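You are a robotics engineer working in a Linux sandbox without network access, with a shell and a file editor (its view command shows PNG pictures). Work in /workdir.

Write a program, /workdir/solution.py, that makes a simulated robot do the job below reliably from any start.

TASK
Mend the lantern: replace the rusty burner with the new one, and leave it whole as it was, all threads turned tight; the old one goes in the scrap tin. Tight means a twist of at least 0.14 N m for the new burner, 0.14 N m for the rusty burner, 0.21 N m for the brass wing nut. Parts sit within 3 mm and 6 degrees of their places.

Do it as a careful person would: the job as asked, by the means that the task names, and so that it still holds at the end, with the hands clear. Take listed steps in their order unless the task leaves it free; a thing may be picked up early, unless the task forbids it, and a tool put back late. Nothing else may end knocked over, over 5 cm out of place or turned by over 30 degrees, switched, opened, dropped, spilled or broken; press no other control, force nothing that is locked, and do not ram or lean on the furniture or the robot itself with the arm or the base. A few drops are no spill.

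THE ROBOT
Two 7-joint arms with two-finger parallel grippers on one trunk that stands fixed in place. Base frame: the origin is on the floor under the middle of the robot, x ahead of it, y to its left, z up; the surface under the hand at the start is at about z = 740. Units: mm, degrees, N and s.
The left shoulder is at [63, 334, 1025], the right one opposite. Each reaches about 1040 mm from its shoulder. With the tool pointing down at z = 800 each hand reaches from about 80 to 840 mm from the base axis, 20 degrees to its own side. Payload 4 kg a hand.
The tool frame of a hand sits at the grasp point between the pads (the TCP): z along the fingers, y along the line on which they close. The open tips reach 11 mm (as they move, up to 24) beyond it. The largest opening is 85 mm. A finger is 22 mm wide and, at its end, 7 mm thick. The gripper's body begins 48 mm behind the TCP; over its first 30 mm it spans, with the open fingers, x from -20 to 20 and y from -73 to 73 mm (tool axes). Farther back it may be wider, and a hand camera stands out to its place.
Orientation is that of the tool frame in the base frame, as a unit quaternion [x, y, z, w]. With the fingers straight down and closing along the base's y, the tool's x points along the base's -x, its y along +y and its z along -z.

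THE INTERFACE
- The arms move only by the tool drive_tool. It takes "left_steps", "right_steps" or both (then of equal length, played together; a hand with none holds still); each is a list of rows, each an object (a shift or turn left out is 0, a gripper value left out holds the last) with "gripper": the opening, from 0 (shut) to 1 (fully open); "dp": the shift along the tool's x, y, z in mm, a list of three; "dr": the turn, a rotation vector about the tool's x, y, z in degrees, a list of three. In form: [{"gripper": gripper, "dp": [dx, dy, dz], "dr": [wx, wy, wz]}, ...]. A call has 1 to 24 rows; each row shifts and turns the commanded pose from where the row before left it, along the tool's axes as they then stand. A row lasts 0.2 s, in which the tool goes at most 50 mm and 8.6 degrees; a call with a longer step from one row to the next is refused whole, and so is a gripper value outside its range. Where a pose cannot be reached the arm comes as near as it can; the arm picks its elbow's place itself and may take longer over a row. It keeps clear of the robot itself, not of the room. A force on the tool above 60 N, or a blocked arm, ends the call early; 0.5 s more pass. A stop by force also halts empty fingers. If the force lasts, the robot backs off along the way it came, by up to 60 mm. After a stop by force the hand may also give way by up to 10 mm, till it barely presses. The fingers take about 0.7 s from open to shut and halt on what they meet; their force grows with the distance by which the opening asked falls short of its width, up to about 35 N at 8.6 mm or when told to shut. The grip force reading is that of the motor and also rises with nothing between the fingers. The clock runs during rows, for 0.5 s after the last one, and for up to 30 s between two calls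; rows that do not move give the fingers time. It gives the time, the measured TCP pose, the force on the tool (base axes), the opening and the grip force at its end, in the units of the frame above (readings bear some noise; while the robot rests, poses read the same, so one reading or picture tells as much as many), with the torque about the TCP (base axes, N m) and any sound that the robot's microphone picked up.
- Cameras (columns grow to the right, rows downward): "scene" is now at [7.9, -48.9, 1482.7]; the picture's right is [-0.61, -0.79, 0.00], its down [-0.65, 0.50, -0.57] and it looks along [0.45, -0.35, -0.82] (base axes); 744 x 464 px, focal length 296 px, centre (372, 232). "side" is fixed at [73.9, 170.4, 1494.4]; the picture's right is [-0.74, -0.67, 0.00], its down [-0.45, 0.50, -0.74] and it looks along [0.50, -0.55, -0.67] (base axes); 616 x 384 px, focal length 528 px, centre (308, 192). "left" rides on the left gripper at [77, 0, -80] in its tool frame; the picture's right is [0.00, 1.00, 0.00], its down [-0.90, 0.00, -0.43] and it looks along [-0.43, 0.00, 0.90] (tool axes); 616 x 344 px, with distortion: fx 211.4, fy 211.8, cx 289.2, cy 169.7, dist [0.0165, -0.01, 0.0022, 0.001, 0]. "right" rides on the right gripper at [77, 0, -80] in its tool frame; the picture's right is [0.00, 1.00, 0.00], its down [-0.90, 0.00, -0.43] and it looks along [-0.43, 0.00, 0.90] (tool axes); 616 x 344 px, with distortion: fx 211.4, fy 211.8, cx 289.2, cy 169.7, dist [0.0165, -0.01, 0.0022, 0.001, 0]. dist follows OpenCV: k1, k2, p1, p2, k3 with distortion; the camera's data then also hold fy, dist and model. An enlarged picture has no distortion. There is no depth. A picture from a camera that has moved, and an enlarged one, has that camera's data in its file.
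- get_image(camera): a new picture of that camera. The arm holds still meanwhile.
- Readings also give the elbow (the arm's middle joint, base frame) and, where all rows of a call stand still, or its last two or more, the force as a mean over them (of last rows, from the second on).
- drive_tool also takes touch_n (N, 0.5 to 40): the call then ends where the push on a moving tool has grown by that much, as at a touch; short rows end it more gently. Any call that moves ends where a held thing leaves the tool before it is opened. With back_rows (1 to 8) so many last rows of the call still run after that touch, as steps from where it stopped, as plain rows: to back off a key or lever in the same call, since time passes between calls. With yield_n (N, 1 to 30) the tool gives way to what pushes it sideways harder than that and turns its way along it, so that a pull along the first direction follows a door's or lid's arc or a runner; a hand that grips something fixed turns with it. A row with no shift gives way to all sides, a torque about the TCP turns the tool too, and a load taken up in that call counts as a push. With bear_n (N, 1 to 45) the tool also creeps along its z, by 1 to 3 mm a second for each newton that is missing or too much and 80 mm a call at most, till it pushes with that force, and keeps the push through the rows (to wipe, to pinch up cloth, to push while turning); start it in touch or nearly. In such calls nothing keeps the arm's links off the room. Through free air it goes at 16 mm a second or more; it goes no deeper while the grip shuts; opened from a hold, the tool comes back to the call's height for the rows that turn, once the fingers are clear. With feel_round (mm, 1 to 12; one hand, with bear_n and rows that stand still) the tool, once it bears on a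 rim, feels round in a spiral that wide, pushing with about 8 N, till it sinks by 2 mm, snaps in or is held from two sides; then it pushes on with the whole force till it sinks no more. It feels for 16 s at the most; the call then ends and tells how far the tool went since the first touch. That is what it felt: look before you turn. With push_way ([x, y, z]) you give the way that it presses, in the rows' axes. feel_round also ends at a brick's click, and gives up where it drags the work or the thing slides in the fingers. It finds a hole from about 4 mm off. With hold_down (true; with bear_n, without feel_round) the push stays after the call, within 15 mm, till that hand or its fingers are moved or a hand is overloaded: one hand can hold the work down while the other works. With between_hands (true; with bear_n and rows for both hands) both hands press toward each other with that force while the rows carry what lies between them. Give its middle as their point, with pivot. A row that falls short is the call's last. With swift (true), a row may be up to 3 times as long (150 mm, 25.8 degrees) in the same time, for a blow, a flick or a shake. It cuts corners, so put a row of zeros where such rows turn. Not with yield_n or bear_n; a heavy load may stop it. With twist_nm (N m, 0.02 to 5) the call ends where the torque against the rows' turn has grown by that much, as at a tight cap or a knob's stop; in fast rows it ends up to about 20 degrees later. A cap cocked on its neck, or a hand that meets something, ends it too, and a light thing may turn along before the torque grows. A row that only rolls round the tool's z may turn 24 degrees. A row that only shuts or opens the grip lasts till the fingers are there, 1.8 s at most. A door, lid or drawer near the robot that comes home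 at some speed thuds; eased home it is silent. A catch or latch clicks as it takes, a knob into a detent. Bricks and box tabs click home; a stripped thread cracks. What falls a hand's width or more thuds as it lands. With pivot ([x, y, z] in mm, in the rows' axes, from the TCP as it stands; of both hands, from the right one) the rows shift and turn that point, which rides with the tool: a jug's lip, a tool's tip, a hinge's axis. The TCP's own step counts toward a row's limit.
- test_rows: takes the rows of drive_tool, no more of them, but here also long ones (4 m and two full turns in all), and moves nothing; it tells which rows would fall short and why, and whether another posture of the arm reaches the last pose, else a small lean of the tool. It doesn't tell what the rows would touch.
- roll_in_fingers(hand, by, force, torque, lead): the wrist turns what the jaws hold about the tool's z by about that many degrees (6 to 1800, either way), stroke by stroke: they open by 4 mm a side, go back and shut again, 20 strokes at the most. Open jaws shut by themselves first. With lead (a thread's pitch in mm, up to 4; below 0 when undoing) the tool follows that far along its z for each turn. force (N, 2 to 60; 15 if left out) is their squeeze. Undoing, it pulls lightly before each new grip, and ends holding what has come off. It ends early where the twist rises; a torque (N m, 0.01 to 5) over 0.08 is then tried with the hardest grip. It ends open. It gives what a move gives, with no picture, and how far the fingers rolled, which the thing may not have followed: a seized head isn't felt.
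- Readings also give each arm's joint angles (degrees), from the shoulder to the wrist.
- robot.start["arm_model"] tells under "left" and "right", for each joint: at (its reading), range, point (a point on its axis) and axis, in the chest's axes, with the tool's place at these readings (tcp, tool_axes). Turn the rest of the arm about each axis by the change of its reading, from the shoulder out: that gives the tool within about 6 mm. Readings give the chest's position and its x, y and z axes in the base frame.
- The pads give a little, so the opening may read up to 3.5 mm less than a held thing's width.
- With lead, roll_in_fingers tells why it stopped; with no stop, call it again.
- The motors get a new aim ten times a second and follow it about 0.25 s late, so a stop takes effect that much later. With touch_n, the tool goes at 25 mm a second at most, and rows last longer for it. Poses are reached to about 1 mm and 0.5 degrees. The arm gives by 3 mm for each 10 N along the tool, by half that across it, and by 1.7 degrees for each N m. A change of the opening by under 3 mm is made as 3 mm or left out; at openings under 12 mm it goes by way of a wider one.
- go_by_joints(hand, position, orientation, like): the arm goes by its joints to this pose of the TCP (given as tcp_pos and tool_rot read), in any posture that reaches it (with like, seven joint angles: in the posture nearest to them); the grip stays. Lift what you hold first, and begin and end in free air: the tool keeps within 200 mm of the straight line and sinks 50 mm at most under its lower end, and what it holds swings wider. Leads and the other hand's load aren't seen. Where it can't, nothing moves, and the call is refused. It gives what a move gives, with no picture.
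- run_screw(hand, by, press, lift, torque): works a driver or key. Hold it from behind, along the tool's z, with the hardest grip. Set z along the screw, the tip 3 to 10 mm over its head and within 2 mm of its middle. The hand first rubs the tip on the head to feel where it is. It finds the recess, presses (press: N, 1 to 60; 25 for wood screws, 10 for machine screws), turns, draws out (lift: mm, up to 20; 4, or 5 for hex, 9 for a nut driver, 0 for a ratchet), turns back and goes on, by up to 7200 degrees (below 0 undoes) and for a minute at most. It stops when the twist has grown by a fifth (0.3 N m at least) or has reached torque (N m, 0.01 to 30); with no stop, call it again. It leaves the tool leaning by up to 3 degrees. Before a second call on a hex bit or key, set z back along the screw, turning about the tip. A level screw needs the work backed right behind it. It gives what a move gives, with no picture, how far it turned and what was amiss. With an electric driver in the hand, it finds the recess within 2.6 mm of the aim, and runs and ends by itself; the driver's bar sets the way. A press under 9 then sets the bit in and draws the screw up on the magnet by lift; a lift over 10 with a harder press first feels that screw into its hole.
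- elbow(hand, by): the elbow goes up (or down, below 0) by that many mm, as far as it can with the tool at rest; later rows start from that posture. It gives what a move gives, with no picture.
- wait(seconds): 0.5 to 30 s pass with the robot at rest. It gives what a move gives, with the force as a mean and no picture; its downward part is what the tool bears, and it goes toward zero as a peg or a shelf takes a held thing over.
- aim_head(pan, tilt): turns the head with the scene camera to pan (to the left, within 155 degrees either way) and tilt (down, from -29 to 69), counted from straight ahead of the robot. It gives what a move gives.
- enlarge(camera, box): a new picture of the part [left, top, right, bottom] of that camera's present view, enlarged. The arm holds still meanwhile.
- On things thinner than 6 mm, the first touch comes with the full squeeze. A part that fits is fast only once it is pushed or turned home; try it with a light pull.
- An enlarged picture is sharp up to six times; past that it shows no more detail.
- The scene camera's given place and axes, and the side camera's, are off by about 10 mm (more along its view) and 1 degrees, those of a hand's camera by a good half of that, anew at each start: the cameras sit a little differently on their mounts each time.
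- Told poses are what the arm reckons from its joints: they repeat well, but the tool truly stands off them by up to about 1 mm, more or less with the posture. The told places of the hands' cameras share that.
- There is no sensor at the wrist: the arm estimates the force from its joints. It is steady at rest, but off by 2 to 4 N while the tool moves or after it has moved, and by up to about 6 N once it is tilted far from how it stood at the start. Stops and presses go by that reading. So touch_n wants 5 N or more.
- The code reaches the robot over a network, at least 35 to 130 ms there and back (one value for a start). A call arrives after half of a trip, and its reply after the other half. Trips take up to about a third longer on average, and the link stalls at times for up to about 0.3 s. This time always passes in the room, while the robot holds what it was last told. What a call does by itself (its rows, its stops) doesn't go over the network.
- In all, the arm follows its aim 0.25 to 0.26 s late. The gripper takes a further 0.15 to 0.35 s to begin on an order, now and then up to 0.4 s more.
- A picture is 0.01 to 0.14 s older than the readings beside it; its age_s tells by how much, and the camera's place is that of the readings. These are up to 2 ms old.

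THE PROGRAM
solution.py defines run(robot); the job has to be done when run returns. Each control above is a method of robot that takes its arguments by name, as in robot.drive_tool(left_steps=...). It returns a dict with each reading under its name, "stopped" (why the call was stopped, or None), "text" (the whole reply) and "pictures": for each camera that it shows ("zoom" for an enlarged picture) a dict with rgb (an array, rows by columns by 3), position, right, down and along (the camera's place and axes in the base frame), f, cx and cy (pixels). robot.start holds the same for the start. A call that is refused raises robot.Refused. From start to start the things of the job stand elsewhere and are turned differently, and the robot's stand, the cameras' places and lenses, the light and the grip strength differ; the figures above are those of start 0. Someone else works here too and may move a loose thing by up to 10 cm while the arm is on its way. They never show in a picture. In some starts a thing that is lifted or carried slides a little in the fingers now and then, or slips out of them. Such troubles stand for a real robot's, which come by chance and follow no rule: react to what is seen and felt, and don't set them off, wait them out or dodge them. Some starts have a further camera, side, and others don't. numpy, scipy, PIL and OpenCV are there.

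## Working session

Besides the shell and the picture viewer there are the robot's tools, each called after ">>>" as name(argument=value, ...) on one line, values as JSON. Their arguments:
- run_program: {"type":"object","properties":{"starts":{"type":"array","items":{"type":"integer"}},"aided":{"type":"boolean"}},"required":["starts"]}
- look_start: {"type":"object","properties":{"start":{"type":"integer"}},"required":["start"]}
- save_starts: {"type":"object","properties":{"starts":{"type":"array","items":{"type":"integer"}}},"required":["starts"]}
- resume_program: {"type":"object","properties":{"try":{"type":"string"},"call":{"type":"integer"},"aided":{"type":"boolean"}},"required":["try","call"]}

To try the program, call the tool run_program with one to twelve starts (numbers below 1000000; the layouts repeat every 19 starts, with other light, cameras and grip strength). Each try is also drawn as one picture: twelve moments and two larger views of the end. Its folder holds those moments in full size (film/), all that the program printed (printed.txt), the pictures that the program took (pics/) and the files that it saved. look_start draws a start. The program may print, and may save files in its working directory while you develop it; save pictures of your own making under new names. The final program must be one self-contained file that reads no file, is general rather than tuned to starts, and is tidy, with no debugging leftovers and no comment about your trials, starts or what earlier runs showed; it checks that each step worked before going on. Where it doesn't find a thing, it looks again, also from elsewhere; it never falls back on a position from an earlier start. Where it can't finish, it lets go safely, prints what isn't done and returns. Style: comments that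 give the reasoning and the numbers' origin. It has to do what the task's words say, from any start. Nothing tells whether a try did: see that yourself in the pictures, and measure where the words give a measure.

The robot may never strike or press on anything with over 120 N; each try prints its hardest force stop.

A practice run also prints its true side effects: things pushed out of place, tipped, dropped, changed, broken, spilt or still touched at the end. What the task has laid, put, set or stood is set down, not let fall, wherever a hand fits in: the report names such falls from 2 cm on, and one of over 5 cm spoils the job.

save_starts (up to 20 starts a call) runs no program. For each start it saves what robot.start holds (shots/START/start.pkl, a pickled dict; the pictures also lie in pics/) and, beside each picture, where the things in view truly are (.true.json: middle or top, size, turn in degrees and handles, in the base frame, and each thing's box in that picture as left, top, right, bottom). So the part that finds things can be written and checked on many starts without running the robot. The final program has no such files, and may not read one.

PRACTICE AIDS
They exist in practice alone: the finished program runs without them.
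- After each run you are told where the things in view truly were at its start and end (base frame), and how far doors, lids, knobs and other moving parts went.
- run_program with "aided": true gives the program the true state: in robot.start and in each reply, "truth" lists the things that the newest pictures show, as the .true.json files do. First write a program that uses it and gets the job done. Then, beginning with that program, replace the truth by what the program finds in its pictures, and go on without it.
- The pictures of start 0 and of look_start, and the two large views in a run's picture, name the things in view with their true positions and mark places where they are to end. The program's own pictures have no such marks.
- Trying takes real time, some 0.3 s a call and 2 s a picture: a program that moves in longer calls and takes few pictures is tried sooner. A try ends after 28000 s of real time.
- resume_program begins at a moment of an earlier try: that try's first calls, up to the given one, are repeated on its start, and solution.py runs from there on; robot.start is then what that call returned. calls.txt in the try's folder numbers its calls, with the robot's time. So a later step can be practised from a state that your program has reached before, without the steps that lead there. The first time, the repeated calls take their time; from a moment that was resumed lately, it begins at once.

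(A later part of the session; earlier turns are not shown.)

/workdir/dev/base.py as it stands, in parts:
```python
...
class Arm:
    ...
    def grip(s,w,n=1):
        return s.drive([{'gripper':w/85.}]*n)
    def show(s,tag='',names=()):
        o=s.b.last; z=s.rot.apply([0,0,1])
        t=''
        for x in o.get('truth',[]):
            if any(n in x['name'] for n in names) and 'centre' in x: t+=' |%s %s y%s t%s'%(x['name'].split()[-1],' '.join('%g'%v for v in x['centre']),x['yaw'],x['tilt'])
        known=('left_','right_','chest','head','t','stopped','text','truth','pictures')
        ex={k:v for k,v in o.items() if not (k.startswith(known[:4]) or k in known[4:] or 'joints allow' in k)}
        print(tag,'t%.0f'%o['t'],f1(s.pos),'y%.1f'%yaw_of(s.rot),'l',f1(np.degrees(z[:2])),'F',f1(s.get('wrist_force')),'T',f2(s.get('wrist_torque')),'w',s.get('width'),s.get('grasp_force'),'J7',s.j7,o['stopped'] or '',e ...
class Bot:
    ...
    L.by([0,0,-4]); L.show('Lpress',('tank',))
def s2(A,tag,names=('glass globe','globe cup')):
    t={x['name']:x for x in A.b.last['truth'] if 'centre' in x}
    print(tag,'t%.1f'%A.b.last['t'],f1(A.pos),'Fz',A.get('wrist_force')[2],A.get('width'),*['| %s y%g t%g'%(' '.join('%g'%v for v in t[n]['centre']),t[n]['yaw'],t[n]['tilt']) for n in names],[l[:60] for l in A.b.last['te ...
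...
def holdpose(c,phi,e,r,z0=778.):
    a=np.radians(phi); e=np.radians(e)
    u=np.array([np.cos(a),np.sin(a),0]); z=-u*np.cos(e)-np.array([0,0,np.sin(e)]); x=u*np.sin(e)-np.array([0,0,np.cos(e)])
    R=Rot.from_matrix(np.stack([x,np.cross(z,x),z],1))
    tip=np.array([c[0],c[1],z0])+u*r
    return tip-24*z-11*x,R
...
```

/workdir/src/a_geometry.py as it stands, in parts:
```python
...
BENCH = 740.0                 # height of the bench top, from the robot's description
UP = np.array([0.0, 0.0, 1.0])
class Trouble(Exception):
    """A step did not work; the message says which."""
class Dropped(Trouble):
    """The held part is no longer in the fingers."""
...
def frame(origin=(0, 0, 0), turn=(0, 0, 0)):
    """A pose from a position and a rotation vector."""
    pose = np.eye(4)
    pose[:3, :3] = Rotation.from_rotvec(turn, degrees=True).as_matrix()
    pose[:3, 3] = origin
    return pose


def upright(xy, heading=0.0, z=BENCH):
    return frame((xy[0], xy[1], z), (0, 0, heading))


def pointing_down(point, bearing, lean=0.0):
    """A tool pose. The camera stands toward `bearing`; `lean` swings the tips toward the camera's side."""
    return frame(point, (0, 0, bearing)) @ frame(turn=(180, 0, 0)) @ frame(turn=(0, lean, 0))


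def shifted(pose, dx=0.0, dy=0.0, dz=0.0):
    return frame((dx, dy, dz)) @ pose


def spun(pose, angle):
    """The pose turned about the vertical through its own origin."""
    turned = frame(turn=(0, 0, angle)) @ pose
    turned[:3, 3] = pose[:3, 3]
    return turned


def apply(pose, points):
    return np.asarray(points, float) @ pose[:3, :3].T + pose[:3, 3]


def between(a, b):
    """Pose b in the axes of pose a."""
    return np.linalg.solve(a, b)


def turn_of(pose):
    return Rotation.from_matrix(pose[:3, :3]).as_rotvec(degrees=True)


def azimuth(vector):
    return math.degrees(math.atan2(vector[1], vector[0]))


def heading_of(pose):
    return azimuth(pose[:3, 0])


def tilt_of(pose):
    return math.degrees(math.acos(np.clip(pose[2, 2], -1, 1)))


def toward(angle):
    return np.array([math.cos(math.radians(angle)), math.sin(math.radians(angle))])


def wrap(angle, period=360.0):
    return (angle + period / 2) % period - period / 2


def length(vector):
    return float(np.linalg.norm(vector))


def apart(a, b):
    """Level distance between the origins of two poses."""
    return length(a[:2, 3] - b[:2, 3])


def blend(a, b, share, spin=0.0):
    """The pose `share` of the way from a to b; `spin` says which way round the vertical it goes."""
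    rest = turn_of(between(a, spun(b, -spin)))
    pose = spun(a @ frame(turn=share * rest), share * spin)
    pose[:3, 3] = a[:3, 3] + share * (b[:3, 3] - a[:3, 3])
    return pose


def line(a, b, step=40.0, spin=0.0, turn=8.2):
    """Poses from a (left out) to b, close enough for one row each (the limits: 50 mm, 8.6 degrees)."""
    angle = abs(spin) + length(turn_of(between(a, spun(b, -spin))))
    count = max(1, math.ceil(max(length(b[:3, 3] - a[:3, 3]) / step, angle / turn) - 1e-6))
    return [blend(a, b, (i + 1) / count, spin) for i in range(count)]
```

```bash
cd /workdir && grep -h -i -o "[^|]*left the[^|]*\|stopped[^|]*" runs/02[4-9]_start0/printed.txt | cut -c1-200 | sort | uniq -c | sort -rn | head; cat > src/b_hand.py <<'E'


# ---------------------------------------------------------------- the arms

class Link:
    """The robot, with its newest readings kept."""

    def __init__(self, robot):
        self.robot = robot
        self.last = robot.start

    def call(self, name, **arguments):
        reply = getattr(self.robot, name)(**arguments)
        if "right_tcp_pos" in reply:
            self.last = reply
        return reply


def tip_depth(opening):
    """How far the finger tips reach beyond the TCP: they swing forward as they close."""
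    return float(np.interp(opening, [21, 42, 59, 85], [23.7, 22, 19, 11]))


def hand_points(opening):
    """Points on the outside of the gripper, in the tool's axes, for keeping it clear of things."""
    half, tip = opening / 2, tip_depth(opening)
    finger = [(11, half, tip), (11, half + 7, tip), (11, half + 13, tip - 7), (11, half + 13, tip - 22),
              (13, half + 22, tip - 36), (14, half + 31, tip - 50), (14, 0.6 * half + 45, tip - 72),
              (14, 0.3 * half + 57, -76)]
    points = [(x * sx, y * sy, z) for x, y, z in finger for sx in (-1, 0, 1) for sy in (-1, 1)]
    points += [(x, y, -48) for x in (-20, 0, 20) for y in (-20, 0, 20)]                  # palm
    points += [(x, y, -85) for x in (-54, -42, -30, 48, 64, 82, 99) for y in (-16, 0, 16)]  # box and camera
    points += [(*(45 * toward(a)), -110) for a in range(0, 360, 20)]                     # wrist
    return np.array(points, float)


class Hand:
    """One arm. Rows count from the pose last commanded, so that pose is kept here as `aim`."""

    WRIST = 309.5             # from the TCP back to the wrist's middle, by the arm model
    REACH = (270.0, 712.0)    # shoulder to wrist: the links are 420 and 314 long, with the elbow not quite straight

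    def __init__(self, link, side):
        self.link, self.side = link, side
        self.sense = 1 if side == "right" else -1    # the way the last joint counts, seen from above
        start = link.robot.start
        self.shoulder = np.add(start["chest position"], start["arm_model"][side]["point"][1]) \
            if "arm_model" in start else np.array([60.0, -330.0 * self.sense, 1025.0])
        self.aim = self.pose
        self.holding = False

    def read(self, name):
        return self.link.last[f"{self.side}_{name}"]

    @property
    def pose(self):
        return frame(self.read("tcp_pos"), Rotation.from_quat(self.read("tool_rot")).as_rotvec(degrees=True))

    @property
    def width(self):
        return self.read("width")

    def outward(self, pose):
        """The direction from the shoulder to the wrist."""
        return azimuth(pose[:3, 3] - self.WRIST * pose[:3, 2] - self.shoulder)

    def wrist_angle(self, pose):
        """The last joint's angle with the elbow up: 0 when the camera stands away from the shoulder."""
        return wrap(heading_of(pose) - self.outward(pose))

    def reaches(self, pose):
        """The last joint ends at 175 degrees, and the elbow's drift takes up to 25 of them."""
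        stretch = length(pose[:3, 3] - self.WRIST * pose[:3, 2] - self.shoulder)
        return self.REACH[0] < stretch < self.REACH[1] and abs(self.wrist_angle(pose)) <= 150

    def spin_to(self, goal):
        """The turn about the vertical to the goal's bearing that keeps the last joint off its end stop."""
        joint = self.sense * self.read("joint angles")[6]
        now = joint + wrap(self.wrist_angle(self.aim) - joint)
        return self.wrist_angle(goal) - now + wrap(self.outward(goal) - self.outward(self.aim))

    def play(self, steps, opening=None, **options):
        """Runs steps of a row each: a pose, an opening in mm, or None to stand still. Returns why it stopped."""
        for first in range(0, len(steps), 24):
            rows, aims = [], [self.aim]
            for step in steps[first:first + 24]:
                if step is None:
                    rows.append({})
                elif np.isscalar(step):
                    rows.append({"gripper": step / 85})
                else:                                # rounded as the robot rounds them, so that `aim` stays true
                    change = between(aims[-1], step)
                    shift, turn = change[:3, 3].round(1), turn_of(change).round(2)
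                    rows.append({"dp": shift.tolist(), "dr": turn.tolist()})
                    aims.append(aims[-1] @ frame(shift, turn))
            if opening is not None and first == 0:
                rows[0]["gripper"] = opening / 85
            stopped = self.link.call("drive_tool", **{f"{self.side}_steps": rows}, **options)["stopped"]
            self.aim = self.reached(aims) if stopped else aims[-1]
            if "bear_n" in options:
                self.aim = self.pose
            if self.holding and self.width < 1.5:
                self.holding = False
                raise Dropped("the part slipped out of the fingers")
            if stopped:
                return stopped
        return None

    def reached(self, aims):
        """After a stop the commanded pose lies on the planned path, where the tool got to."""
        pose = self.pose

        def miss(aim):
            change = between(aim, pose)
            return math.hypot(length(change[:3, 3]), 2 * length(turn_of(change)))

        path = [blend(a, b, share) for a, b in zip(aims, aims[1:]) for share in np.linspace(0, 1, 13)]
        best = min(path, key=miss, default=aims[0])
        return best if miss(best) < 3.5 else pose

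    def move(self, goal, step=40.0, spin=0.0, **options):
        return self.play(line(self.aim, goal, step, spin), **options)

    def rise(self, height, step=20.0, **options):
        return self.move(shifted(self.aim, dz=height), step, **options)

    def arrive(self, goal):
        """Ends a move through free air: makes up for any drift between `aim` and the tool."""
        for _ in range(3):
            change = between(goal, self.pose)
            if length(change[:3, 3]) < 2 and length(turn_of(change)) < 0.8:
                return
            self.aim = self.pose
            self.move(goal, 15)
        if length(between(goal, self.pose)[:3, 3]) > 6:
            raise Trouble(f"the {self.side} hand does not get to its place")

    @staticmethod
    def rolls(start, angle, rise=0.0, turn=23.0):
        """Steps of a roll, anticlockwise from above; a row that only rolls may turn 24 degrees."""
        count = max(1, math.ceil(abs(angle) / turn))
        return [start @ frame((0, 0, -rise * i / count), (0, 0, -angle * i / count)) for i in range(1, count + 1)]

    def roll(self, angle, rise=0.0, turn=23.0, **options):
        return self.play(self.rolls(self.aim, angle, rise, turn), **options)

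    def open(self, opening):
        self.holding = False
        self.play([opening])

    def shut(self):
        self.play([0.0])
        return self.width

    def lift_elbow(self):
        """Rolling makes the elbow wander sideways and down, toward the other arm or the bench."""
        self.link.call("elbow", hand=self.side, by=200)
E
cat > src/d_job.py <<'E'


# ---------------------------------------------------------------- the job

@dataclass(frozen=True)
class Part:
    """Sizes in mm, heights from the part's own foot; measured in pictures and by the grip."""
    label: str
    shape: str
    radius: float
    height: float
    grip: float               # the TCP's height when it is gripped from above
    width: float              # what the shut grip then reads
    opening: float
    seat: tuple               # its foot in the lantern's axes: x along the posts, z from the bench
    spot: tuple               # where it is best parked, from the lantern's place of work


PARTS = {
    "near nut": Part("near wing nut", "nut", 16, 20, 26.5, 13.4, 23, (-60, 0, 146), (-165, 30)),
    "far nut": Part("far wing nut", "nut", 16, 20, 26.5, 13.4, 23, (60, 0, 146), (-165, -80)),
    "hood": Part("hood", "hood", 31, 74, 49, 36.7, 55, (0, 0, 136), (-150, -440)),
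    "globe": Part("globe", "globe", 28, 82, 85, 42.3, 58, (0, 0, 61), (-70, -170)),
    "cup": Part("globe cup", "cup", 27, 13, 24, 53.5, 66, (0, 0, 59), (-160, -310)),
    "rusty": Part("rusty burner", "rusty", 17, 38, 33, 33.8, 42, (0, 0, 43), (-160, -200)),
    "new": Part("new burner", "burner", 17, 38, 29, 33.8, 42, (0, 0, 43), (-160, -200)),
    "lantern": Part("lantern", "lantern", 72, 210, 187, 36.7, 62, (0, 0, 0), (0, 0)),
}
NUTS = ("near nut", "far nut")

WORK_PLACE = np.array([540.0, -140.0])   # both arms reach it with the elbows well bent
WORK_HEADING = -15.0                     # the posts' line there: the wrist's strokes stay in its range
HOLD_BEARING = 100.0                     # the left hand comes from its own side, between the posts
MARGIN = 15.0                            # kept round things in travel; the arm's lag cuts corners by less


def outline(name):
    """A thing as upright cylinders: x, y, radius and top, in its own axes."""
    if name == "lantern":
        return [(0, 0, 72, 30), (0, 0, 55, 40), (60, 0, 8, 159), (-60, 0, 8, 159)]
    if name == "hood":
        return [(0, 0, 31, 26), (0, 0, 19, 41), (0, 0, 15, 74)] + [(x, 0, 16, 10) for x in (-60, -40, 40, 60)]
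    if name == "tin":
        return [(x, y, 24, 35) for x in (-48, -16, 16, 48) for y in (-33, 0, 33)]
    return [(0, 0, PARTS[name].radius, PARTS[name].height)]


def placed(cylinders, pose):
    cylinders = np.array(cylinders, float)
    tops = apply(pose, cylinders[:, [0, 1, 3]])
    return np.column_stack([tops[:, :2], cylinders[:, 2], tops[:, 2]])


def underside(name):
    """Points round a carried thing's foot, in its own axes."""
    return np.array([(x + r * math.cos(a), y + r * math.sin(a), 0) for x, y, r, _ in outline(name)
                     for a in np.linspace(0, 2 * math.pi, int(6 + r / 3), endpoint=False)])


def gaps(points, cylinders):
    """Level and upright gaps between each point and each cylinder."""
    level = np.hypot(points[:, None, 0] - cylinders[:, 0], points[:, None, 1] - cylinders[:, 1]) - cylinders[:, 2]
    return level, points[:, None, 2] - cylinders[:, 3]


class Job:
    def __init__(self, robot):
        self.link = Link(robot)
        self.left, self.right = Hand(self.link, "left"), Hand(self.link, "right")
        self.eye = Eye(self)
        self.at = {}                      # poses of the things that stand on the bench
        self.fitted = {name: frame(PARTS[name].seat) for name in PARTS if name not in ("new", "lantern")}
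        self.load, self.in_hand = None, None          # the part in the right hand, and its pose in the tool's axes
        self.hold = None                  # the left hand's pose while it holds the lantern down
        self.work = WORK_PLACE

    # ------------------------------------------------------------ where things are

    def pose_of(self, name):
        return self.at["lantern"] @ self.fitted[name] if name in self.fitted else self.at[name]

    def seat_of(self, name):
        return self.at["lantern"] @ frame(PARTS[name].seat)

    def obstacles(self, but=None):
        skip = {but, self.load}
        names = [name for name in self.at if name not in skip]
        if "lantern" in names:
            names += [name for name in self.fitted if name not in skip]
        found = [placed(outline(name), self.pose_of(name)) for name in names]
        if self.hold is not None:         # the upper side of the leaning left hand, from its tips to its wrist
            found.append(placed([(-11, 0, 12, 14), (-14, 0, 22, -12), (-16, 0, 35, -36), (-54, 0, 45, -85),
                                 (-54, 0, 55, -125), (-55, 0, 55, -200), (-70, 0, 70, -300)], self.hold))
        return np.vstack(found) if found else np.zeros((0, 4))

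    # ------------------------------------------------------------ moving about

    def body(self, opening):
        points = hand_points(opening)
        return np.vstack([points, apply(self.in_hand, underside(self.load))]) if self.load else points

    def route(self, corners, goal, spin, step, body, obstacles):
        """Poses along the corners to above the goal, lifted no more than the things on the way ask for."""
        start = self.right.aim
        corners = np.array([start[:2, 3], *corners, goal[:2, 3]])
        run = np.concatenate([[0], np.cumsum(np.linalg.norm(np.diff(corners, axis=0), axis=1) + 1e-6)])
        count = max(math.ceil(run[-1] / step), len(line(start, goal, 1e9, spin)))
        poses, needs = [], []
        for share in np.linspace(0, 1, count + 1):
            pose = blend(start, goal, share, spin)
            pose[:2, 3] = [np.interp(share * run[-1], run, corners[:, i]) for i in (0, 1)]
            if self.load:                 # a load goes low, so that it can't fall far
                pose[2, 3] = min(start[2, 3], goal[2, 3])
            level, above = gaps(apply(pose, body), obstacles)
            poses.append(pose)
            needs.append(pose[2, 3] + np.max(MARGIN - above[level < MARGIN], initial=0))
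        needs = np.array([max(needs[max(i - 1, 0):i + 2]) for i in range(len(needs))])
        needs[0], needs[-1] = max(needs[0], start[2, 3]), max(needs[-1], goal[2, 3])
        heights = np.minimum(np.maximum.accumulate(needs), np.maximum.accumulate(needs[::-1])[::-1])
        for pose, height in zip(poses, heights):
            pose[2, 3] = height
        above = heights - min(start[2, 3], goal[2, 3])
        return run[-1] * (1 + above.mean() / 60) + 3 * above.max(), poses

    def travel(self, goal, opening=None):
        """Takes the right hand to a pose in free air, round or over what stands in the way."""
        hand = self.right
        spin, step = hand.spin_to(goal), 25.0 if self.load else 40.0
        body, obstacles = self.body(max(opening or 0, hand.width)), self.obstacles()
        ways = [[]]
        if self.load and apart(hand.aim, goal) > 40:
            middle = self.at["lantern"][:2, 3]
            ways += [[middle + r * toward(WORK_HEADING + a)] for r in (130, 220) for a in range(0, 360, 30)]
            ways = [way for way in ways if not way or self.eye.room(way[0]) > 40]
        poses = min((self.route(way, goal, spin, step, body, obstacles) for way in ways), key=lambda r: r[0])[1]
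        steps, last = [], hand.aim
        for pose in poses + [goal]:
            if not np.allclose(pose, last, atol=1e-3):
                steps += line(last, pose, step + 5, turn=8.4)
                last = pose
        stopped = hand.play(steps or [None], opening)
        if stopped and length(hand.read("wrist_force")) > 20:
            hand.rise(30)
            raise Trouble("the hand met something on its way")
        hand.arrive(goal)

    def strain(self, tool, opening, but=None):
        """How poor a low pose is for the right hand: infinite out of reach, large close to things."""
        if not (self.right.reaches(tool) and self.right.reaches(shifted(tool, dz=55))):
            return math.inf
        points = apply(tool, hand_points(opening))
        clear = np.min(np.maximum(*gaps(points, self.obstacles(but))), initial=99)
        unknown = np.mean([self.eye.room(point) < 10 for point in points[points[:, 2] < BENCH + 250][::3]])
        return 20 * max(0, 18 - clear) + 300 * unknown + abs(wrap(heading_of(tool) - WORK_HEADING)) / 6

    def grip_on(self, name, pose, bearing, lean=0.0):
        """The tool's pose for a part standing at `pose`; a leaning hand turns about the pads' lower end."""
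        part = PARTS[name]
        pad = tip_depth(part.width) - 4
        point = pose[:3, 3] + UP * (part.grip - pad + abs(lean) / 6)
        return pointing_down(point, bearing, lean) @ frame((0, 0, -pad))

    def choose_grip(self, name, goal=None):
        """Bearing and lean for taking a part off the bench. The hand leans out only to reach far things."""
        pose, part = self.at[name], PARTS[name]
        turns = (0, 180) if part.shape in ("nut", "hood") else range(0, 360, 15)

        def cost(choice):
            tool = self.grip_on(name, pose, *choice)
            then = 0 if goal is None else self.strain(goal @ between(pose, tool), part.opening, name)
            return self.strain(tool, part.opening + 8, name) + then + 6 * abs(choice[1])

        best = min(((heading_of(pose) + turn, lean) for turn in turns for lean in (0, 8, -8, 16, -16, 25, -25)),
                   key=cost)
        if cost(best) == math.inf:
            raise Trouble(f"the {part.label} is out of reach")
        return best

    def above(self, name, tool):
        """The pose over a grip, with the tips 10 mm clear of the part's top."""
        part = PARTS[name]
        return shifted(tool, dz=part.height - part.grip + tip_depth(part.opening) + 10)

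    def close_on(self, name, tool):
        """From above a part: down round it and shut. Tells whether the grip reads as it should."""
        hand, part = self.right, PARTS[name]
        hand.move(self.above(name, tool), 15)
        blocked = hand.move(tool, 5, touch_n=10)
        if not blocked and abs(hand.shut() - part.width) < 2.5:
            return True
        hand.open(part.opening)
        hand.move(self.above(name, tool), 10)
        return False

    def take(self, name, pose):
        self.load, self.in_hand = name, between(self.right.pose, pose)
        self.right.holding = True

    def let_go(self, opening):
        self.load = None
        self.right.open(opening)

    # ------------------------------------------------------------ parts on the bench

    def pick_up(self, name, goal=None):
        """Grips a part on the bench. The last look is from just above it, since it may be moved meanwhile."""
        part = PARTS[name]
        for _ in range(6):
            bearing, lean = self.choose_grip(name, goal)
            before = self.at[name]
            self.travel(self.above(name, self.grip_on(name, before, bearing, lean)), part.opening + 8)
            self.at[name] = pose = self.find(name)
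            turned = wrap(heading_of(pose) - heading_of(before), 180) if part.shape in ("nut", "hood") else 0
            if apart(pose, before) > 12 or abs(turned) > 15:
                continue
            if self.close_on(name, self.grip_on(name, pose, bearing + turned, lean)):
                self.take(name, pose)
                return
        raise Trouble(f"could not grip the {part.label}")

    def find(self, name):
        pose = self.eye.on_bench(name)
        if pose is None or tilt_of(pose) > 10:
            raise Trouble(f"the {PARTS[name].label} is not to be found")
        return pose

    def spot_for(self, name):
        """The free place nearest to the part's wish, with room for the open hand all round."""
        part = PARTS[name]
        need = 95 if name == "hood" else 65
        things = self.obstacles(but=name)
        things = np.vstack([things, (*self.work, 90, 0)])
        spots = np.array([(x, y, 0) for x in range(300, 660, 10) for y in range(-720, 60, 10)], float)
        free = np.minimum(gaps(spots, things)[0].min(axis=1) - 12, [self.eye.room(spot) for spot in spots])
        reach = np.linalg.norm(spots[:, :2] - self.right.shoulder[:2], axis=1)
        cost = np.linalg.norm(spots[:, :2] - self.work - part.spot, axis=1) + 20 * np.maximum(0, need - free)
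        cost += 1000 * ((reach < 290) | (reach > 620) | (spots[:, 1] > self.work[1] + 50))
        return spots[np.argmin(cost), :2]

    def set_down(self, goal, free_heading=True, opening=None):
        """Carries the load to `goal`, lowers it till it touches and lets go. Returns the pose it was left in."""
        hand, name = self.right, self.load
        part = PARTS[name]
        tools = [spun(goal, turn) @ np.linalg.inv(self.in_hand) for turn in (range(0, 360, 15) if free_heading else [0])]
        tool = min(tools, key=lambda pose: self.strain(pose, part.opening + 8, "tin" if name == "rusty" else None))
        self.travel(shifted(tool, dz=8))
        if not hand.move(shifted(tool, dz=-6), 2, touch_n=6):
            raise Trouble(f"the {part.label} does not come to rest")
        left_at = hand.pose @ self.in_hand
        self.let_go(opening or part.opening + 8)
        self.at[name] = upright(left_at[:2, 3], heading_of(left_at), goal[2, 3])
        hand.move(self.above(name, hand.aim), 15)
        self.at[name] = self.find(name)

    def park(self, name):
        self.set_down(upright(self.spot_for(name), WORK_HEADING))

    def carry_lantern(self, goal):
        """Moves the whole lantern by its cap, a few mm over the bench."""
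        self.pick_up("lantern", goal)
        self.right.rise(8, 3)
        self.set_down(goal, free_heading=False)

    # ------------------------------------------------------------ getting ready

    def survey(self):
        left = pointing_down((430, 260, 1080), HOLD_BEARING)
        self.left.roll(self.left.spin_to(left), opening=0)
        self.left.move(left)
        self.left.lift_elbow()
        self.at.update(self.eye.survey())
        self.eye.calibrate()

    def choose_work_place(self):
        """Free bench for the tank and, to its left, for the low camera of the hand that holds it."""
        tin = placed(outline("tin"), self.at["tin"])

        def cost(place):
            points = np.array([(*(place + r * toward(HOLD_BEARING)), 0) for r in (0, 100, 160, 220)])
            free = np.minimum(gaps(points, tin)[0].min(axis=1), [self.eye.room(point) for point in points])
            return length(place - WORK_PLACE) + 10 * np.maximum(0, (115, 50, 50, 50) - free).sum()

        self.work = min((WORK_PLACE + (x, y) for x in range(-80, 41, 10) for y in range(-120, 121, 10)), key=cost)

    def hold_down(self):
        """The shut left fingers press on the tank's flat top, so that the threads can't turn the lantern.

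        They lean in at 30 degrees with the camera underneath, which leaves the room between the posts to the
        right hand. They touch 48 mm from the middle: farther out the top is a steep bevel.
        """
        hand = self.left
        tip = np.append(self.at["lantern"][:2, 3] + 48 * toward(HOLD_BEARING), BENCH + 38)
        press = pointing_down(tip, HOLD_BEARING, -60) @ frame((-11, 0, -24))
        outside = shifted(press, *(80 * toward(HOLD_BEARING)), 70)
        hand.move(shifted(outside, dz=110))
        hand.lift_elbow()
        hand.move(outside, 25)
        hand.arrive(outside)
        hand.move(shifted(press, dz=12), 20)
        touched = hand.move(shifted(press, dz=-8), 2, touch_n=6)
        if not touched or abs(hand.pose[2, 3] - press[2, 3]) > 6:
            hand.move(outside, 20)
            raise Trouble("the left hand does not find the tank's top")
        self.hold = hand.pose
        hand.play([None] * 5, bear_n=32, hold_down=True, push_way=(-UP @ press[:3, :3]).round(3).tolist())

    def release_hold(self):
        """The press has taken the commanded pose about 20 mm below the tool, so the lift is longer by that."""
        hand = self.left
        hand.rise(35, 5)
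        hand.move(shifted(hand.aim, *(90 * toward(HOLD_BEARING)), 90), 25)
        hand.move(pointing_down((430, 260, 1080), HOLD_BEARING))
        hand.lift_elbow()
        self.hold = None

    # ------------------------------------------------------------ threads

    def over_lantern(self, name, bearing):
        """Goes above a fitted part and measures it and the lantern afresh."""
        self.travel(self.above(name, self.grip_on(name, self.pose_of(name), bearing)), PARTS[name].opening)
        self.eye.on_lantern(name)

    def stroke_back(self, name, angle, lift):
        """Lets go, swings the wrist back and grips again; `lift` takes the fingers over a nut's wings."""
        hand, part = self.right, PARTS[name]
        high = shifted(hand.aim, dz=lift)
        swing = hand.rolls(high, angle)
        steps = [high, None, *swing, None, *line(swing[-1], shifted(swing[-1], dz=-lift), 10)] if lift else swing
        hand.holding = False
        hand.play([part.opening, *steps, None, 0.0])
        return abs(hand.width - part.width) < 2.5

    def comes_free(self):
        """A light pull: a thread that still holds stops it within 3 mm."""
        hand = self.right
        start = hand.aim
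        if hand.rise(8, 2, touch_n=8):
            hand.move(start, 3)
            return False
        return True

    def undo_nut(self, name):
        hand = self.right
        line_of_posts = heading_of(self.at["lantern"])
        self.over_lantern(name, line_of_posts)
        pose = self.pose_of(name)
        bearing = line_of_posts - 30 + wrap(heading_of(pose) - line_of_posts + 30, 180)
        axis = self.seat_of(name)
        tool = self.grip_on(name, axis, bearing)
        hand.roll(hand.spin_to(tool))
        if not self.close_on(name, tool):
            raise Trouble("no grip on the nut")
        turned, angle = 0.0, line_of_posts + 150 - bearing
        while turned < 3400:
            hand.roll(angle, 0.8 * angle / 360)
            turned += angle
            if turned > 2100 and self.comes_free():
                break
            angle = 180
            if not self.stroke_back(name, -180, 20):
                raise Trouble("lost the grip on the nut")
        else:
            raise Trouble("the nut does not come off")
        del self.fitted[name]
        self.take(name, upright(hand.pose[:2, 3], heading_of(hand.pose), hand.pose[2, 3] - PARTS[name].grip))
        hand.rise(14, 7)

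    def undo_burner(self):
        hand, name = self.right, "rusty"
        line_of_posts = heading_of(self.at["lantern"])
        self.over_lantern(name, line_of_posts)
        tool = self.grip_on(name, self.seat_of(name), line_of_posts)
        hand.move(self.above(name, tool), 15)
        if hand.move(tool, 5, touch_n=10):
            raise Trouble("no room round the burner")
        self.stroke_back(name, -55, 0)
        turned = 0.0
        while turned < 2400:
            hand.roll(110, 2 * 110 / 360 if turned < 950 else 0, 12 if turned == 0 else 23)
            turned += 110
            if turned > 800 and self.comes_free():
                break
            if not self.stroke_back(name, -110, 0):
                raise Trouble("lost the grip on the burner")
        else:
            raise Trouble("the rusty burner does not come off")
        del self.fitted[name]
        self.take(name, upright(hand.pose[:2, 3], heading_of(hand.pose), hand.pose[2, 3] - PARTS[name].grip))
        hand.roll(-55, 8)

    def twist(self):
        return self.right.read("wrist_torque")[2]

    def tighten_burner(self):
        hand, name = self.right, "new"
        self.fitted[name] = frame(PARTS[name].seat)
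        self.load = None
        lowest = self.seat_of(name)[2, 3] + 33
        firm, turned = 0, 0.0
        while firm < 2:
            if turned > 1800:
                raise Trouble("the new burner does not get tight")
            start = hand.aim
            drop = min(2 * 110 / 360, max(0, start[2, 3] - lowest))
            hand.roll(-110, -drop, 23 if turned < 700 else 12, twist_nm=0.5)
            done = wrap(heading_of(start) - heading_of(hand.aim))
            turned += done
            held = self.twist()
            hand.open(PARTS[name].opening)
            firm += abs(held - self.twist()) > 0.2
            self.eye.note("burner twist", turned, held, self.twist())
            if firm < 2:
                self.stroke_back(name, done, 0)
        hand.roll(wrap(heading_of(self.at["lantern"]) - heading_of(hand.aim)))
        hand.move(self.above(name, hand.aim), 15)

    def tighten_nut(self, name):
        hand = self.right
        self.fitted[name] = frame(PARTS[name].seat)
        self.load = None
        turned = 0.0
        while True:
            if turned > 3400:
                raise Trouble("the nut does not get tight")
            start = hand.aim
            stopped = hand.roll(-180, -0.4 if turned < 2200 else 0, 23 if turned < 1900 else 10, twist_nm=0.45)
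            turned += (heading_of(start) - heading_of(hand.aim) + 90) % 360 - 90
            if stopped:
                held = self.twist()
                hand.open(20)
                self.eye.note("nut twist", turned, held, self.twist())
                break
            if not self.stroke_back(name, 180, 20):
                raise Trouble("lost the grip on the nut")
        hand.move(self.above(name, hand.aim), 15)

    # ------------------------------------------------------------ loose parts on the lantern

    def lift_off(self, name):
        hand = self.right
        bearing = heading_of(self.at["lantern"])
        self.over_lantern(name, bearing)
        pose = self.pose_of(name)
        if not self.close_on(name, self.grip_on(name, pose, heading_of(pose) if name == "hood" else bearing)):
            raise Trouble(f"no grip on the {PARTS[name].label}")
        del self.fitted[name]
        self.take(name, pose)
        if name == "globe":
            hand.rise(8, 2)
            for _ in range(10):
                if self.eye.cup_stays():
                    break
                self.link.call("wait", seconds=3)
            hand.rise(22, 5)
        else:
            hand.rise(30, 4)

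    def put_on(self, name, bearing, hover, stop, slack):
        """Lowers the load onto its seat. `hover` and `stop` are its foot's heights over the seat."""
        hand = self.right
        for attempt in range(5):
            seat = self.seat_of(name)
            if name == "globe":
                seat[:2, 3] = self.pose_of("cup")[:2, 3]
            turn = bearing - heading_of(seat @ np.linalg.inv(self.in_hand))
            seat = spun(seat, 180 * round(wrap(turn) / 180) if name == "hood" else turn)
            if attempt == 0:
                self.travel(shifted(seat @ np.linalg.inv(self.in_hand), dz=hover + 12))
            self.in_hand = self.eye.in_hand(name)
            tool = seat @ np.linalg.inv(self.in_hand)
            hand.move(shifted(tool, dz=hover), 3)
            hand.aim = shifted(hand.aim, *(hand.pose[:2, 3] - hand.aim[:2, 3]) * (apart(hand.pose, hand.aim) > 0.7))
            hand.play([shifted(tool, dz=hover - 2)] + line(shifted(tool, dz=hover - 2), shifted(tool, dz=stop - 5), 2),
                      touch_n=6)
            height = hand.pose[2, 3] - tool[2, 3] - stop
            self.eye.note("put on", name, height)
            if height > slack and PARTS[name].shape == "nut":
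                hand.play([None] * 3, bear_n=8, feel_round=3)
                height = hand.pose[2, 3] - tool[2, 3] - stop
                self.eye.note("felt", name, height)
            if abs(height) < slack:
                return
            hand.move(shifted(tool, dz=hover + 12), 4)
        raise Trouble(f"the {PARTS[name].label} does not go on")

    def refit(self, name, hover):
        self.pick_up(name)
        self.right.rise(8, 4)
        del self.at[name]
        self.put_on(name, heading_of(self.at["lantern"]), hover, 0, 2.5)
        self.let_go(PARTS[name].opening)
        self.fitted[name] = frame(PARTS[name].seat)
        self.right.move(self.above(name, self.right.aim), 10)
        self.eye.on_lantern(name)

    # ------------------------------------------------------------ the whole job

    def mend(self):
        self.survey()
        self.choose_work_place()
        self.pick_up("new")
        self.right.rise(8, 4)
        self.park("new")
        home = self.at["lantern"]
        self.carry_lantern(upright(self.work, WORK_HEADING))
        self.hold_down()
        for name in NUTS:
            self.right.lift_elbow()
            self.undo_nut(name)
            self.park(name)
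        self.right.lift_elbow()
        for name in ("hood", "globe", "cup"):
            self.lift_off(name)
            self.park(name)
        self.undo_burner()
        tin = self.at["tin"]
        self.set_down(shifted(tin, dz=4), opening=46)
        self.right.lift_elbow()
        self.pick_up("new")
        self.right.rise(8, 4)
        del self.at["new"]
        self.put_on("new", heading_of(self.at["lantern"]), 16, 5, 2.2)
        self.tighten_burner()
        self.eye.on_lantern("new")
        self.right.lift_elbow()
        self.refit("cup", 28)
        self.refit("globe", 26)
        self.refit("hood", 22)
        for name in NUTS:
            self.pick_up(name)
            self.right.rise(8, 4)
            del self.at[name]
            self.put_on(name, heading_of(self.at["lantern"]) + 150, 21, 5, 2.5)
            self.tighten_nut(name)
            self.right.lift_elbow()
            self.eye.on_lantern(name)
        self.right.rise(70)
        self.release_hold()
        self.carry_lantern(home)
        self.right.move(pointing_down((400, -350, 1080), heading_of(self.right.aim)))


def run(robot):
    Job(robot).mend()
E
sed -n 1,3p src/d_job.py >/dev/null
```

```text
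      5 stopped in row 6 (right hand): the force on the tool changed by as muc']
      5 stopped in row 5 (right hand): the force on the tool changed by as muc']
      4 stopped in row 8 (right hand): the force on the tool changed']
      4 stopped in row 3 (right hand): it sank and bears again, or is held fro']
      4 stopped in row 15 (right hand): the force on the tool change']
      2 stopped in row 7 (right hand): the force on the tool changed']
      1 stopped in row 9 (right hand): the force on the tool changed by as muc']
      1 stopped in row 8 (right hand): the torque grew by the amount asked; th']
      1 stopped in row 7 (right hand): the force on the tool changed by as muc']
      1 stopped in row 6 (right hand): the force on the tool changed']
```

```bash
cd /workdir && cat > dev/eye_aid.py <<'E'


import pickle
MOUNT = frame((77, 0.2, -80), (0, -25.52, 0)) @ frame(turn=(0, 0, 90))
NAMES = {"nut": "wing nut", "hood": "lantern hood", "globe": "glass globe", "cup": "globe cup", "rusty": "rusty burner",
         "burner": "new burner", "lantern": "lantern tank"}


class Eye:
    def __init__(self, job):
        self.job = job
        self.link = job.link
        self.known = {}

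    def note(self, *a):
        LOG.write('   # ' + ' '.join('%.2f' % x if isinstance(x, float) else str(x) for x in a) + '\n')

    def room(self, p):
        return min(p[0] - 280, 760 - p[0], p[1] + 720, 240 - p[1])

    def shoot(self, tag, pose=None, radius=0, height=0):
        hand = self.job.right
        box = [0, 0, 616, 344]
        if pose is not None:
            pts = apply(pose, [(*(radius * toward(a)), z) for a in range(0, 360, 30) for z in (0, height)])
            c = apply(np.linalg.inv(hand.pose @ MOUNT), pts)
            uv = 211.4 * c[:, :2] / np.maximum(c[:, 2:], 20) + (289.2, 169.7)
            lo, hi = np.clip(uv.min(0) - 14, 0, (600, 330)), np.clip(uv.max(0) + 14, 16, (616, 344))
            box = [int(lo[0]), int(lo[1]), int(hi[0]), int(hi[1])]
        reply = self.link.call("enlarge", camera="right", box=box)
        self.truth = reply["truth"]
        return reply

    def true(self, shape, near=None):
        c = [t for t in self.truth if NAMES[shape] in t["name"] and "centre" in t]
        if not c:
            return None
        if near is not None:
            c.sort(key=lambda t: length(np.array(t["centre"][:2]) - near[:2, 3]))
        t = c[0]
        yaw = t["yaw"]
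        if near is not None:
            yaw = heading_of(near) + wrap(yaw - heading_of(near), 180)
        return upright(t["centre"], yaw, t["foot_top_z"][0]) @ frame(turn=(t["tilt"] * (t["tilt"] > 9), 0, 0))

    def survey(self):
        hand = self.job.right
        first = 135 if hand.read("joint angles")[6] > 0 else -135
        spot = pointing_down((480, -170, 1100), 0)
        spot = spun(spot, hand.outward(spot) + first)
        hand.move(spot, spin=hand.spin_to(spot))
        hand.arrive(spot)
        hand.lift_elbow()
        found = {}
        for i in range(4):
            if i:
                hand.roll(-first * 2 / 3)
            self.shoot("survey")
            for name, shape in (("lantern", "lantern"), ("new", "burner")):
                if self.true(shape) is not None:
                    found[name] = self.true(shape)
            for t in self.truth:
                if t["name"] == "scrap tin" and "top" in t:
                    found["tin"] = upright(t["top"], t["yaw"])
        found["lantern"] = spun(found["lantern"], -180 * round((heading_of(found["lantern"]) - WORK_HEADING) / 180))
        return found

    def calibrate(self):
        hand, lantern = self.job.right, self.job.at["lantern"]
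        out = lantern[:2, 3] - hand.shoulder[:2]
        middle = hand.shoulder[:2] + out * min(1, 615 / length(out))
        first = 135 if hand.read("joint angles")[6] > 0 else -135
        for i in range(4):
            spot = pointing_down((*(middle + (-1) ** i * 25 * toward(azimuth(out) + 90)), 1000), azimuth(out) + first * (1 - 2 * i / 3))
            if i:
                hand.roll(-first * 2 / 3)
            hand.move(spot, spin=hand.spin_to(spot))
            hand.arrive(spot)
            self.shoot("calibrate", lantern, 80, 190)
        hand.lift_elbow()

    def on_bench(self, name):
        part = PARTS[name]
        near = self.job.at[name]
        self.shoot("bench", near, 75 if name == "hood" else part.radius + 10, part.height)
        pose = self.true(part.shape, near)
        if pose is None or apart(pose, near) > 12 or tilt_of(pose) > 10:
            self.shoot("search")
            pose = self.true(part.shape, near)
            self.note("MOVED", name, near[:3, 3].round(0), None if pose is None else (pose[:3, 3].round(0), round(tilt_of(pose))))
        return pose

    def on_lantern(self, name):
        job, part = self.job, PARTS[name]
        self.shoot("lantern", job.at["lantern"], 75, 150)
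        job.at["lantern"] = self.true("lantern", job.at["lantern"])
        self.shoot("fitted", job.pose_of(name), 75 if name == "hood" else part.radius + 3, part.height)
        job.fitted[name] = between(job.at["lantern"], self.true(part.shape, job.pose_of(name)))

    def in_hand(self, name):
        job, part = self.job, PARTS[name]
        pose = job.right.pose @ job.in_hand
        self.shoot("hand", shifted(pose, dz=-25), 75 if name == "hood" else part.radius + 3, part.height + 25)
        now = between(job.right.pose, self.true(part.shape, pose))
        if part.shape != "hood":
            now[:3, :3] = job.in_hand[:3, :3]
        now[1, 3] = 0
        self.note("in hand", name, now[:3, 3].round(1), job.in_hand[:3, 3].round(1))
        return now

    def cup_stays(self):
        self.shoot("cup", self.job.seat_of("cup"), 32, 60)
        z = self.true("cup")[2, 3]
        self.note("cup", z)
        return z < 801
E
cat > dev/log.py <<'E'


import pickle, traceback, sys
LOG = open('log.txt', 'w')
SHOTS = []
_count = [0]
_call = Link.call
JOB = [None]


def _f(v, n=1):
    return ' '.join('%.*f' % (n, x) for x in v)


def _logged(self, name, **k):
    reply = _call(self, name, **k)
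    _count[0] += 1
    f = sys._getframe(1)
    where = []
    while f is not None:
        if f.f_code.co_name not in ('play', 'move', 'rise', 'roll', 'mend', 'run', '_run', '<module>', '<lambda>') and 'self' in f.f_locals:
            where.append(f.f_code.co_name)
        f = f.f_back
    where = '/'.join(reversed(where[:3]))
    o, job = self.last, JOB[0]
    truth = [t for t in reply.get('truth', []) if 'centre' in t]
    if name in ('enlarge', 'get_image'):
        pic = list(reply['pictures'].values())[0]
        SHOTS.append(dict(call=_count[0], where=where, args=k, cam={a: b for a, b in pic.items() if a != 'rgb'}, truth=reply.get('truth'),
                          last={a: b for a, b in o.items() if a.startswith(('left', 'right', 't'))and a not in ('text', 'truth')},
                          at={a: b.copy() for a, b in job.at.items()}, fitted={a: b.copy() for a, b in job.fitted.items()},
                          load=job.load, in_hand=job.in_hand, hold=job.hold, mount=getattr(job.eye, 'mount', None),
                          name=next((g.f_locals['name'] for g in [sys._getframe(i) for i in range(1, 5)] if isinstance(g.f_locals.get('name'), str) and g.f_locals['name'] in list(PARTS) + ['tin']), None)))
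        LOG.write('%d %s PIC\n' % (_count[0], where))
        return reply
    h = 'left' if 'left_steps' in k or k.get('hand') == 'left' else 'right'
    T = frame(o[h + '_tcp_pos'], Rotation.from_quat(o[h + '_tool_rot']).as_rotvec(degrees=True))
    near = sorted(truth, key=lambda t: length(np.subtract(t['centre'], T[:3, 3] - (0, 0, 25))))[:1] + [t for t in truth if 'tank' in t['name']]
    extra = [l[:110] for l in reply['text'].split('\n') if l and not l.startswith(('left', 'right', 'chest', 'head', 't:'))]
    LOG.write('%d t%.0f %s %s%s [%s] b%.0f F[%s] Tz%.2f w%.1f J%.0f,%.0f e%.0f %s %s\n' % (
        _count[0], o['t'], where, h[0].upper(), len(k.get(h + '_steps', [])) or name, _f(T[:3, 3]), heading_of(T), _f(o[h + '_wrist_force'], 0), o[h + '_wrist_torque'][2],
        o[h + '_width'], o[h + '_joint angles'][2], o[h + '_joint angles'][6], o[h + '_elbow'][2],
        ' '.join('|%s %s y%g t%g' % (t['name'].split()[-1], _f(t['centre'], 0), t['yaw'], t['tilt']) for t in near), extra or ''))
    return reply


Link.call = _logged
_init = Job.__init__


def _init_logged(self, robot):
    _init(self, robot)
    JOB[0] = self


Job.__init__ = _init_logged
_run = run


def run(robot):
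    try:
        _run(robot)
    except Exception as e:
        LOG.write(traceback.format_exc())
        print('EXC', repr(e)[:200], 'at call', _count[0])
    finally:
        LOG.close()
        pickle.dump(SHOTS, open('shots.pkl', 'wb'))
E
cat src/a_geometry.py src/b_hand.py dev/eye_aid.py src/d_job.py dev/log.py > solution.py; python3 -c "
import os; os.chdir('/tmp')
import sys; sys.path.insert(0,'/workdir')
import solution as s, numpy as np
print(s.MOUNT.round(3)); print(s.pointing_down((0,0,0),100,-60).round(3))
sys.path.insert(0,'/workdir/dev'); import base; print(base.holdpose([0,0],100,30,48)[1].as_matrix().round(3))
print(s.pointing_down((0,0,0),0,20).round(2))
"
```

```text
[[  0.     -0.902  -0.431  77.   ]
 [  1.      0.      0.      0.2  ]
 [  0.     -0.431   0.902 -80.   ]
 [  0.      0.      0.      1.   ]]
[[-0.087  0.985  0.15   0.   ]
 [ 0.492  0.174 -0.853  0.   ]
 [-0.866  0.    -0.5    0.   ]
 [ 0.     0.     0.     1.   ]]
[[-0.087  0.985  0.15 ]
 [ 0.492  0.174 -0.853]
 [-0.866  0.    -0.5  ]]
[[ 0.94  0.    0.34  0.  ]
 [ 0.   -1.   -0.    0.  ]
 [ 0.34  0.   -0.94  0.  ]
 [ 0.    0.    0.    1.  ]]
```

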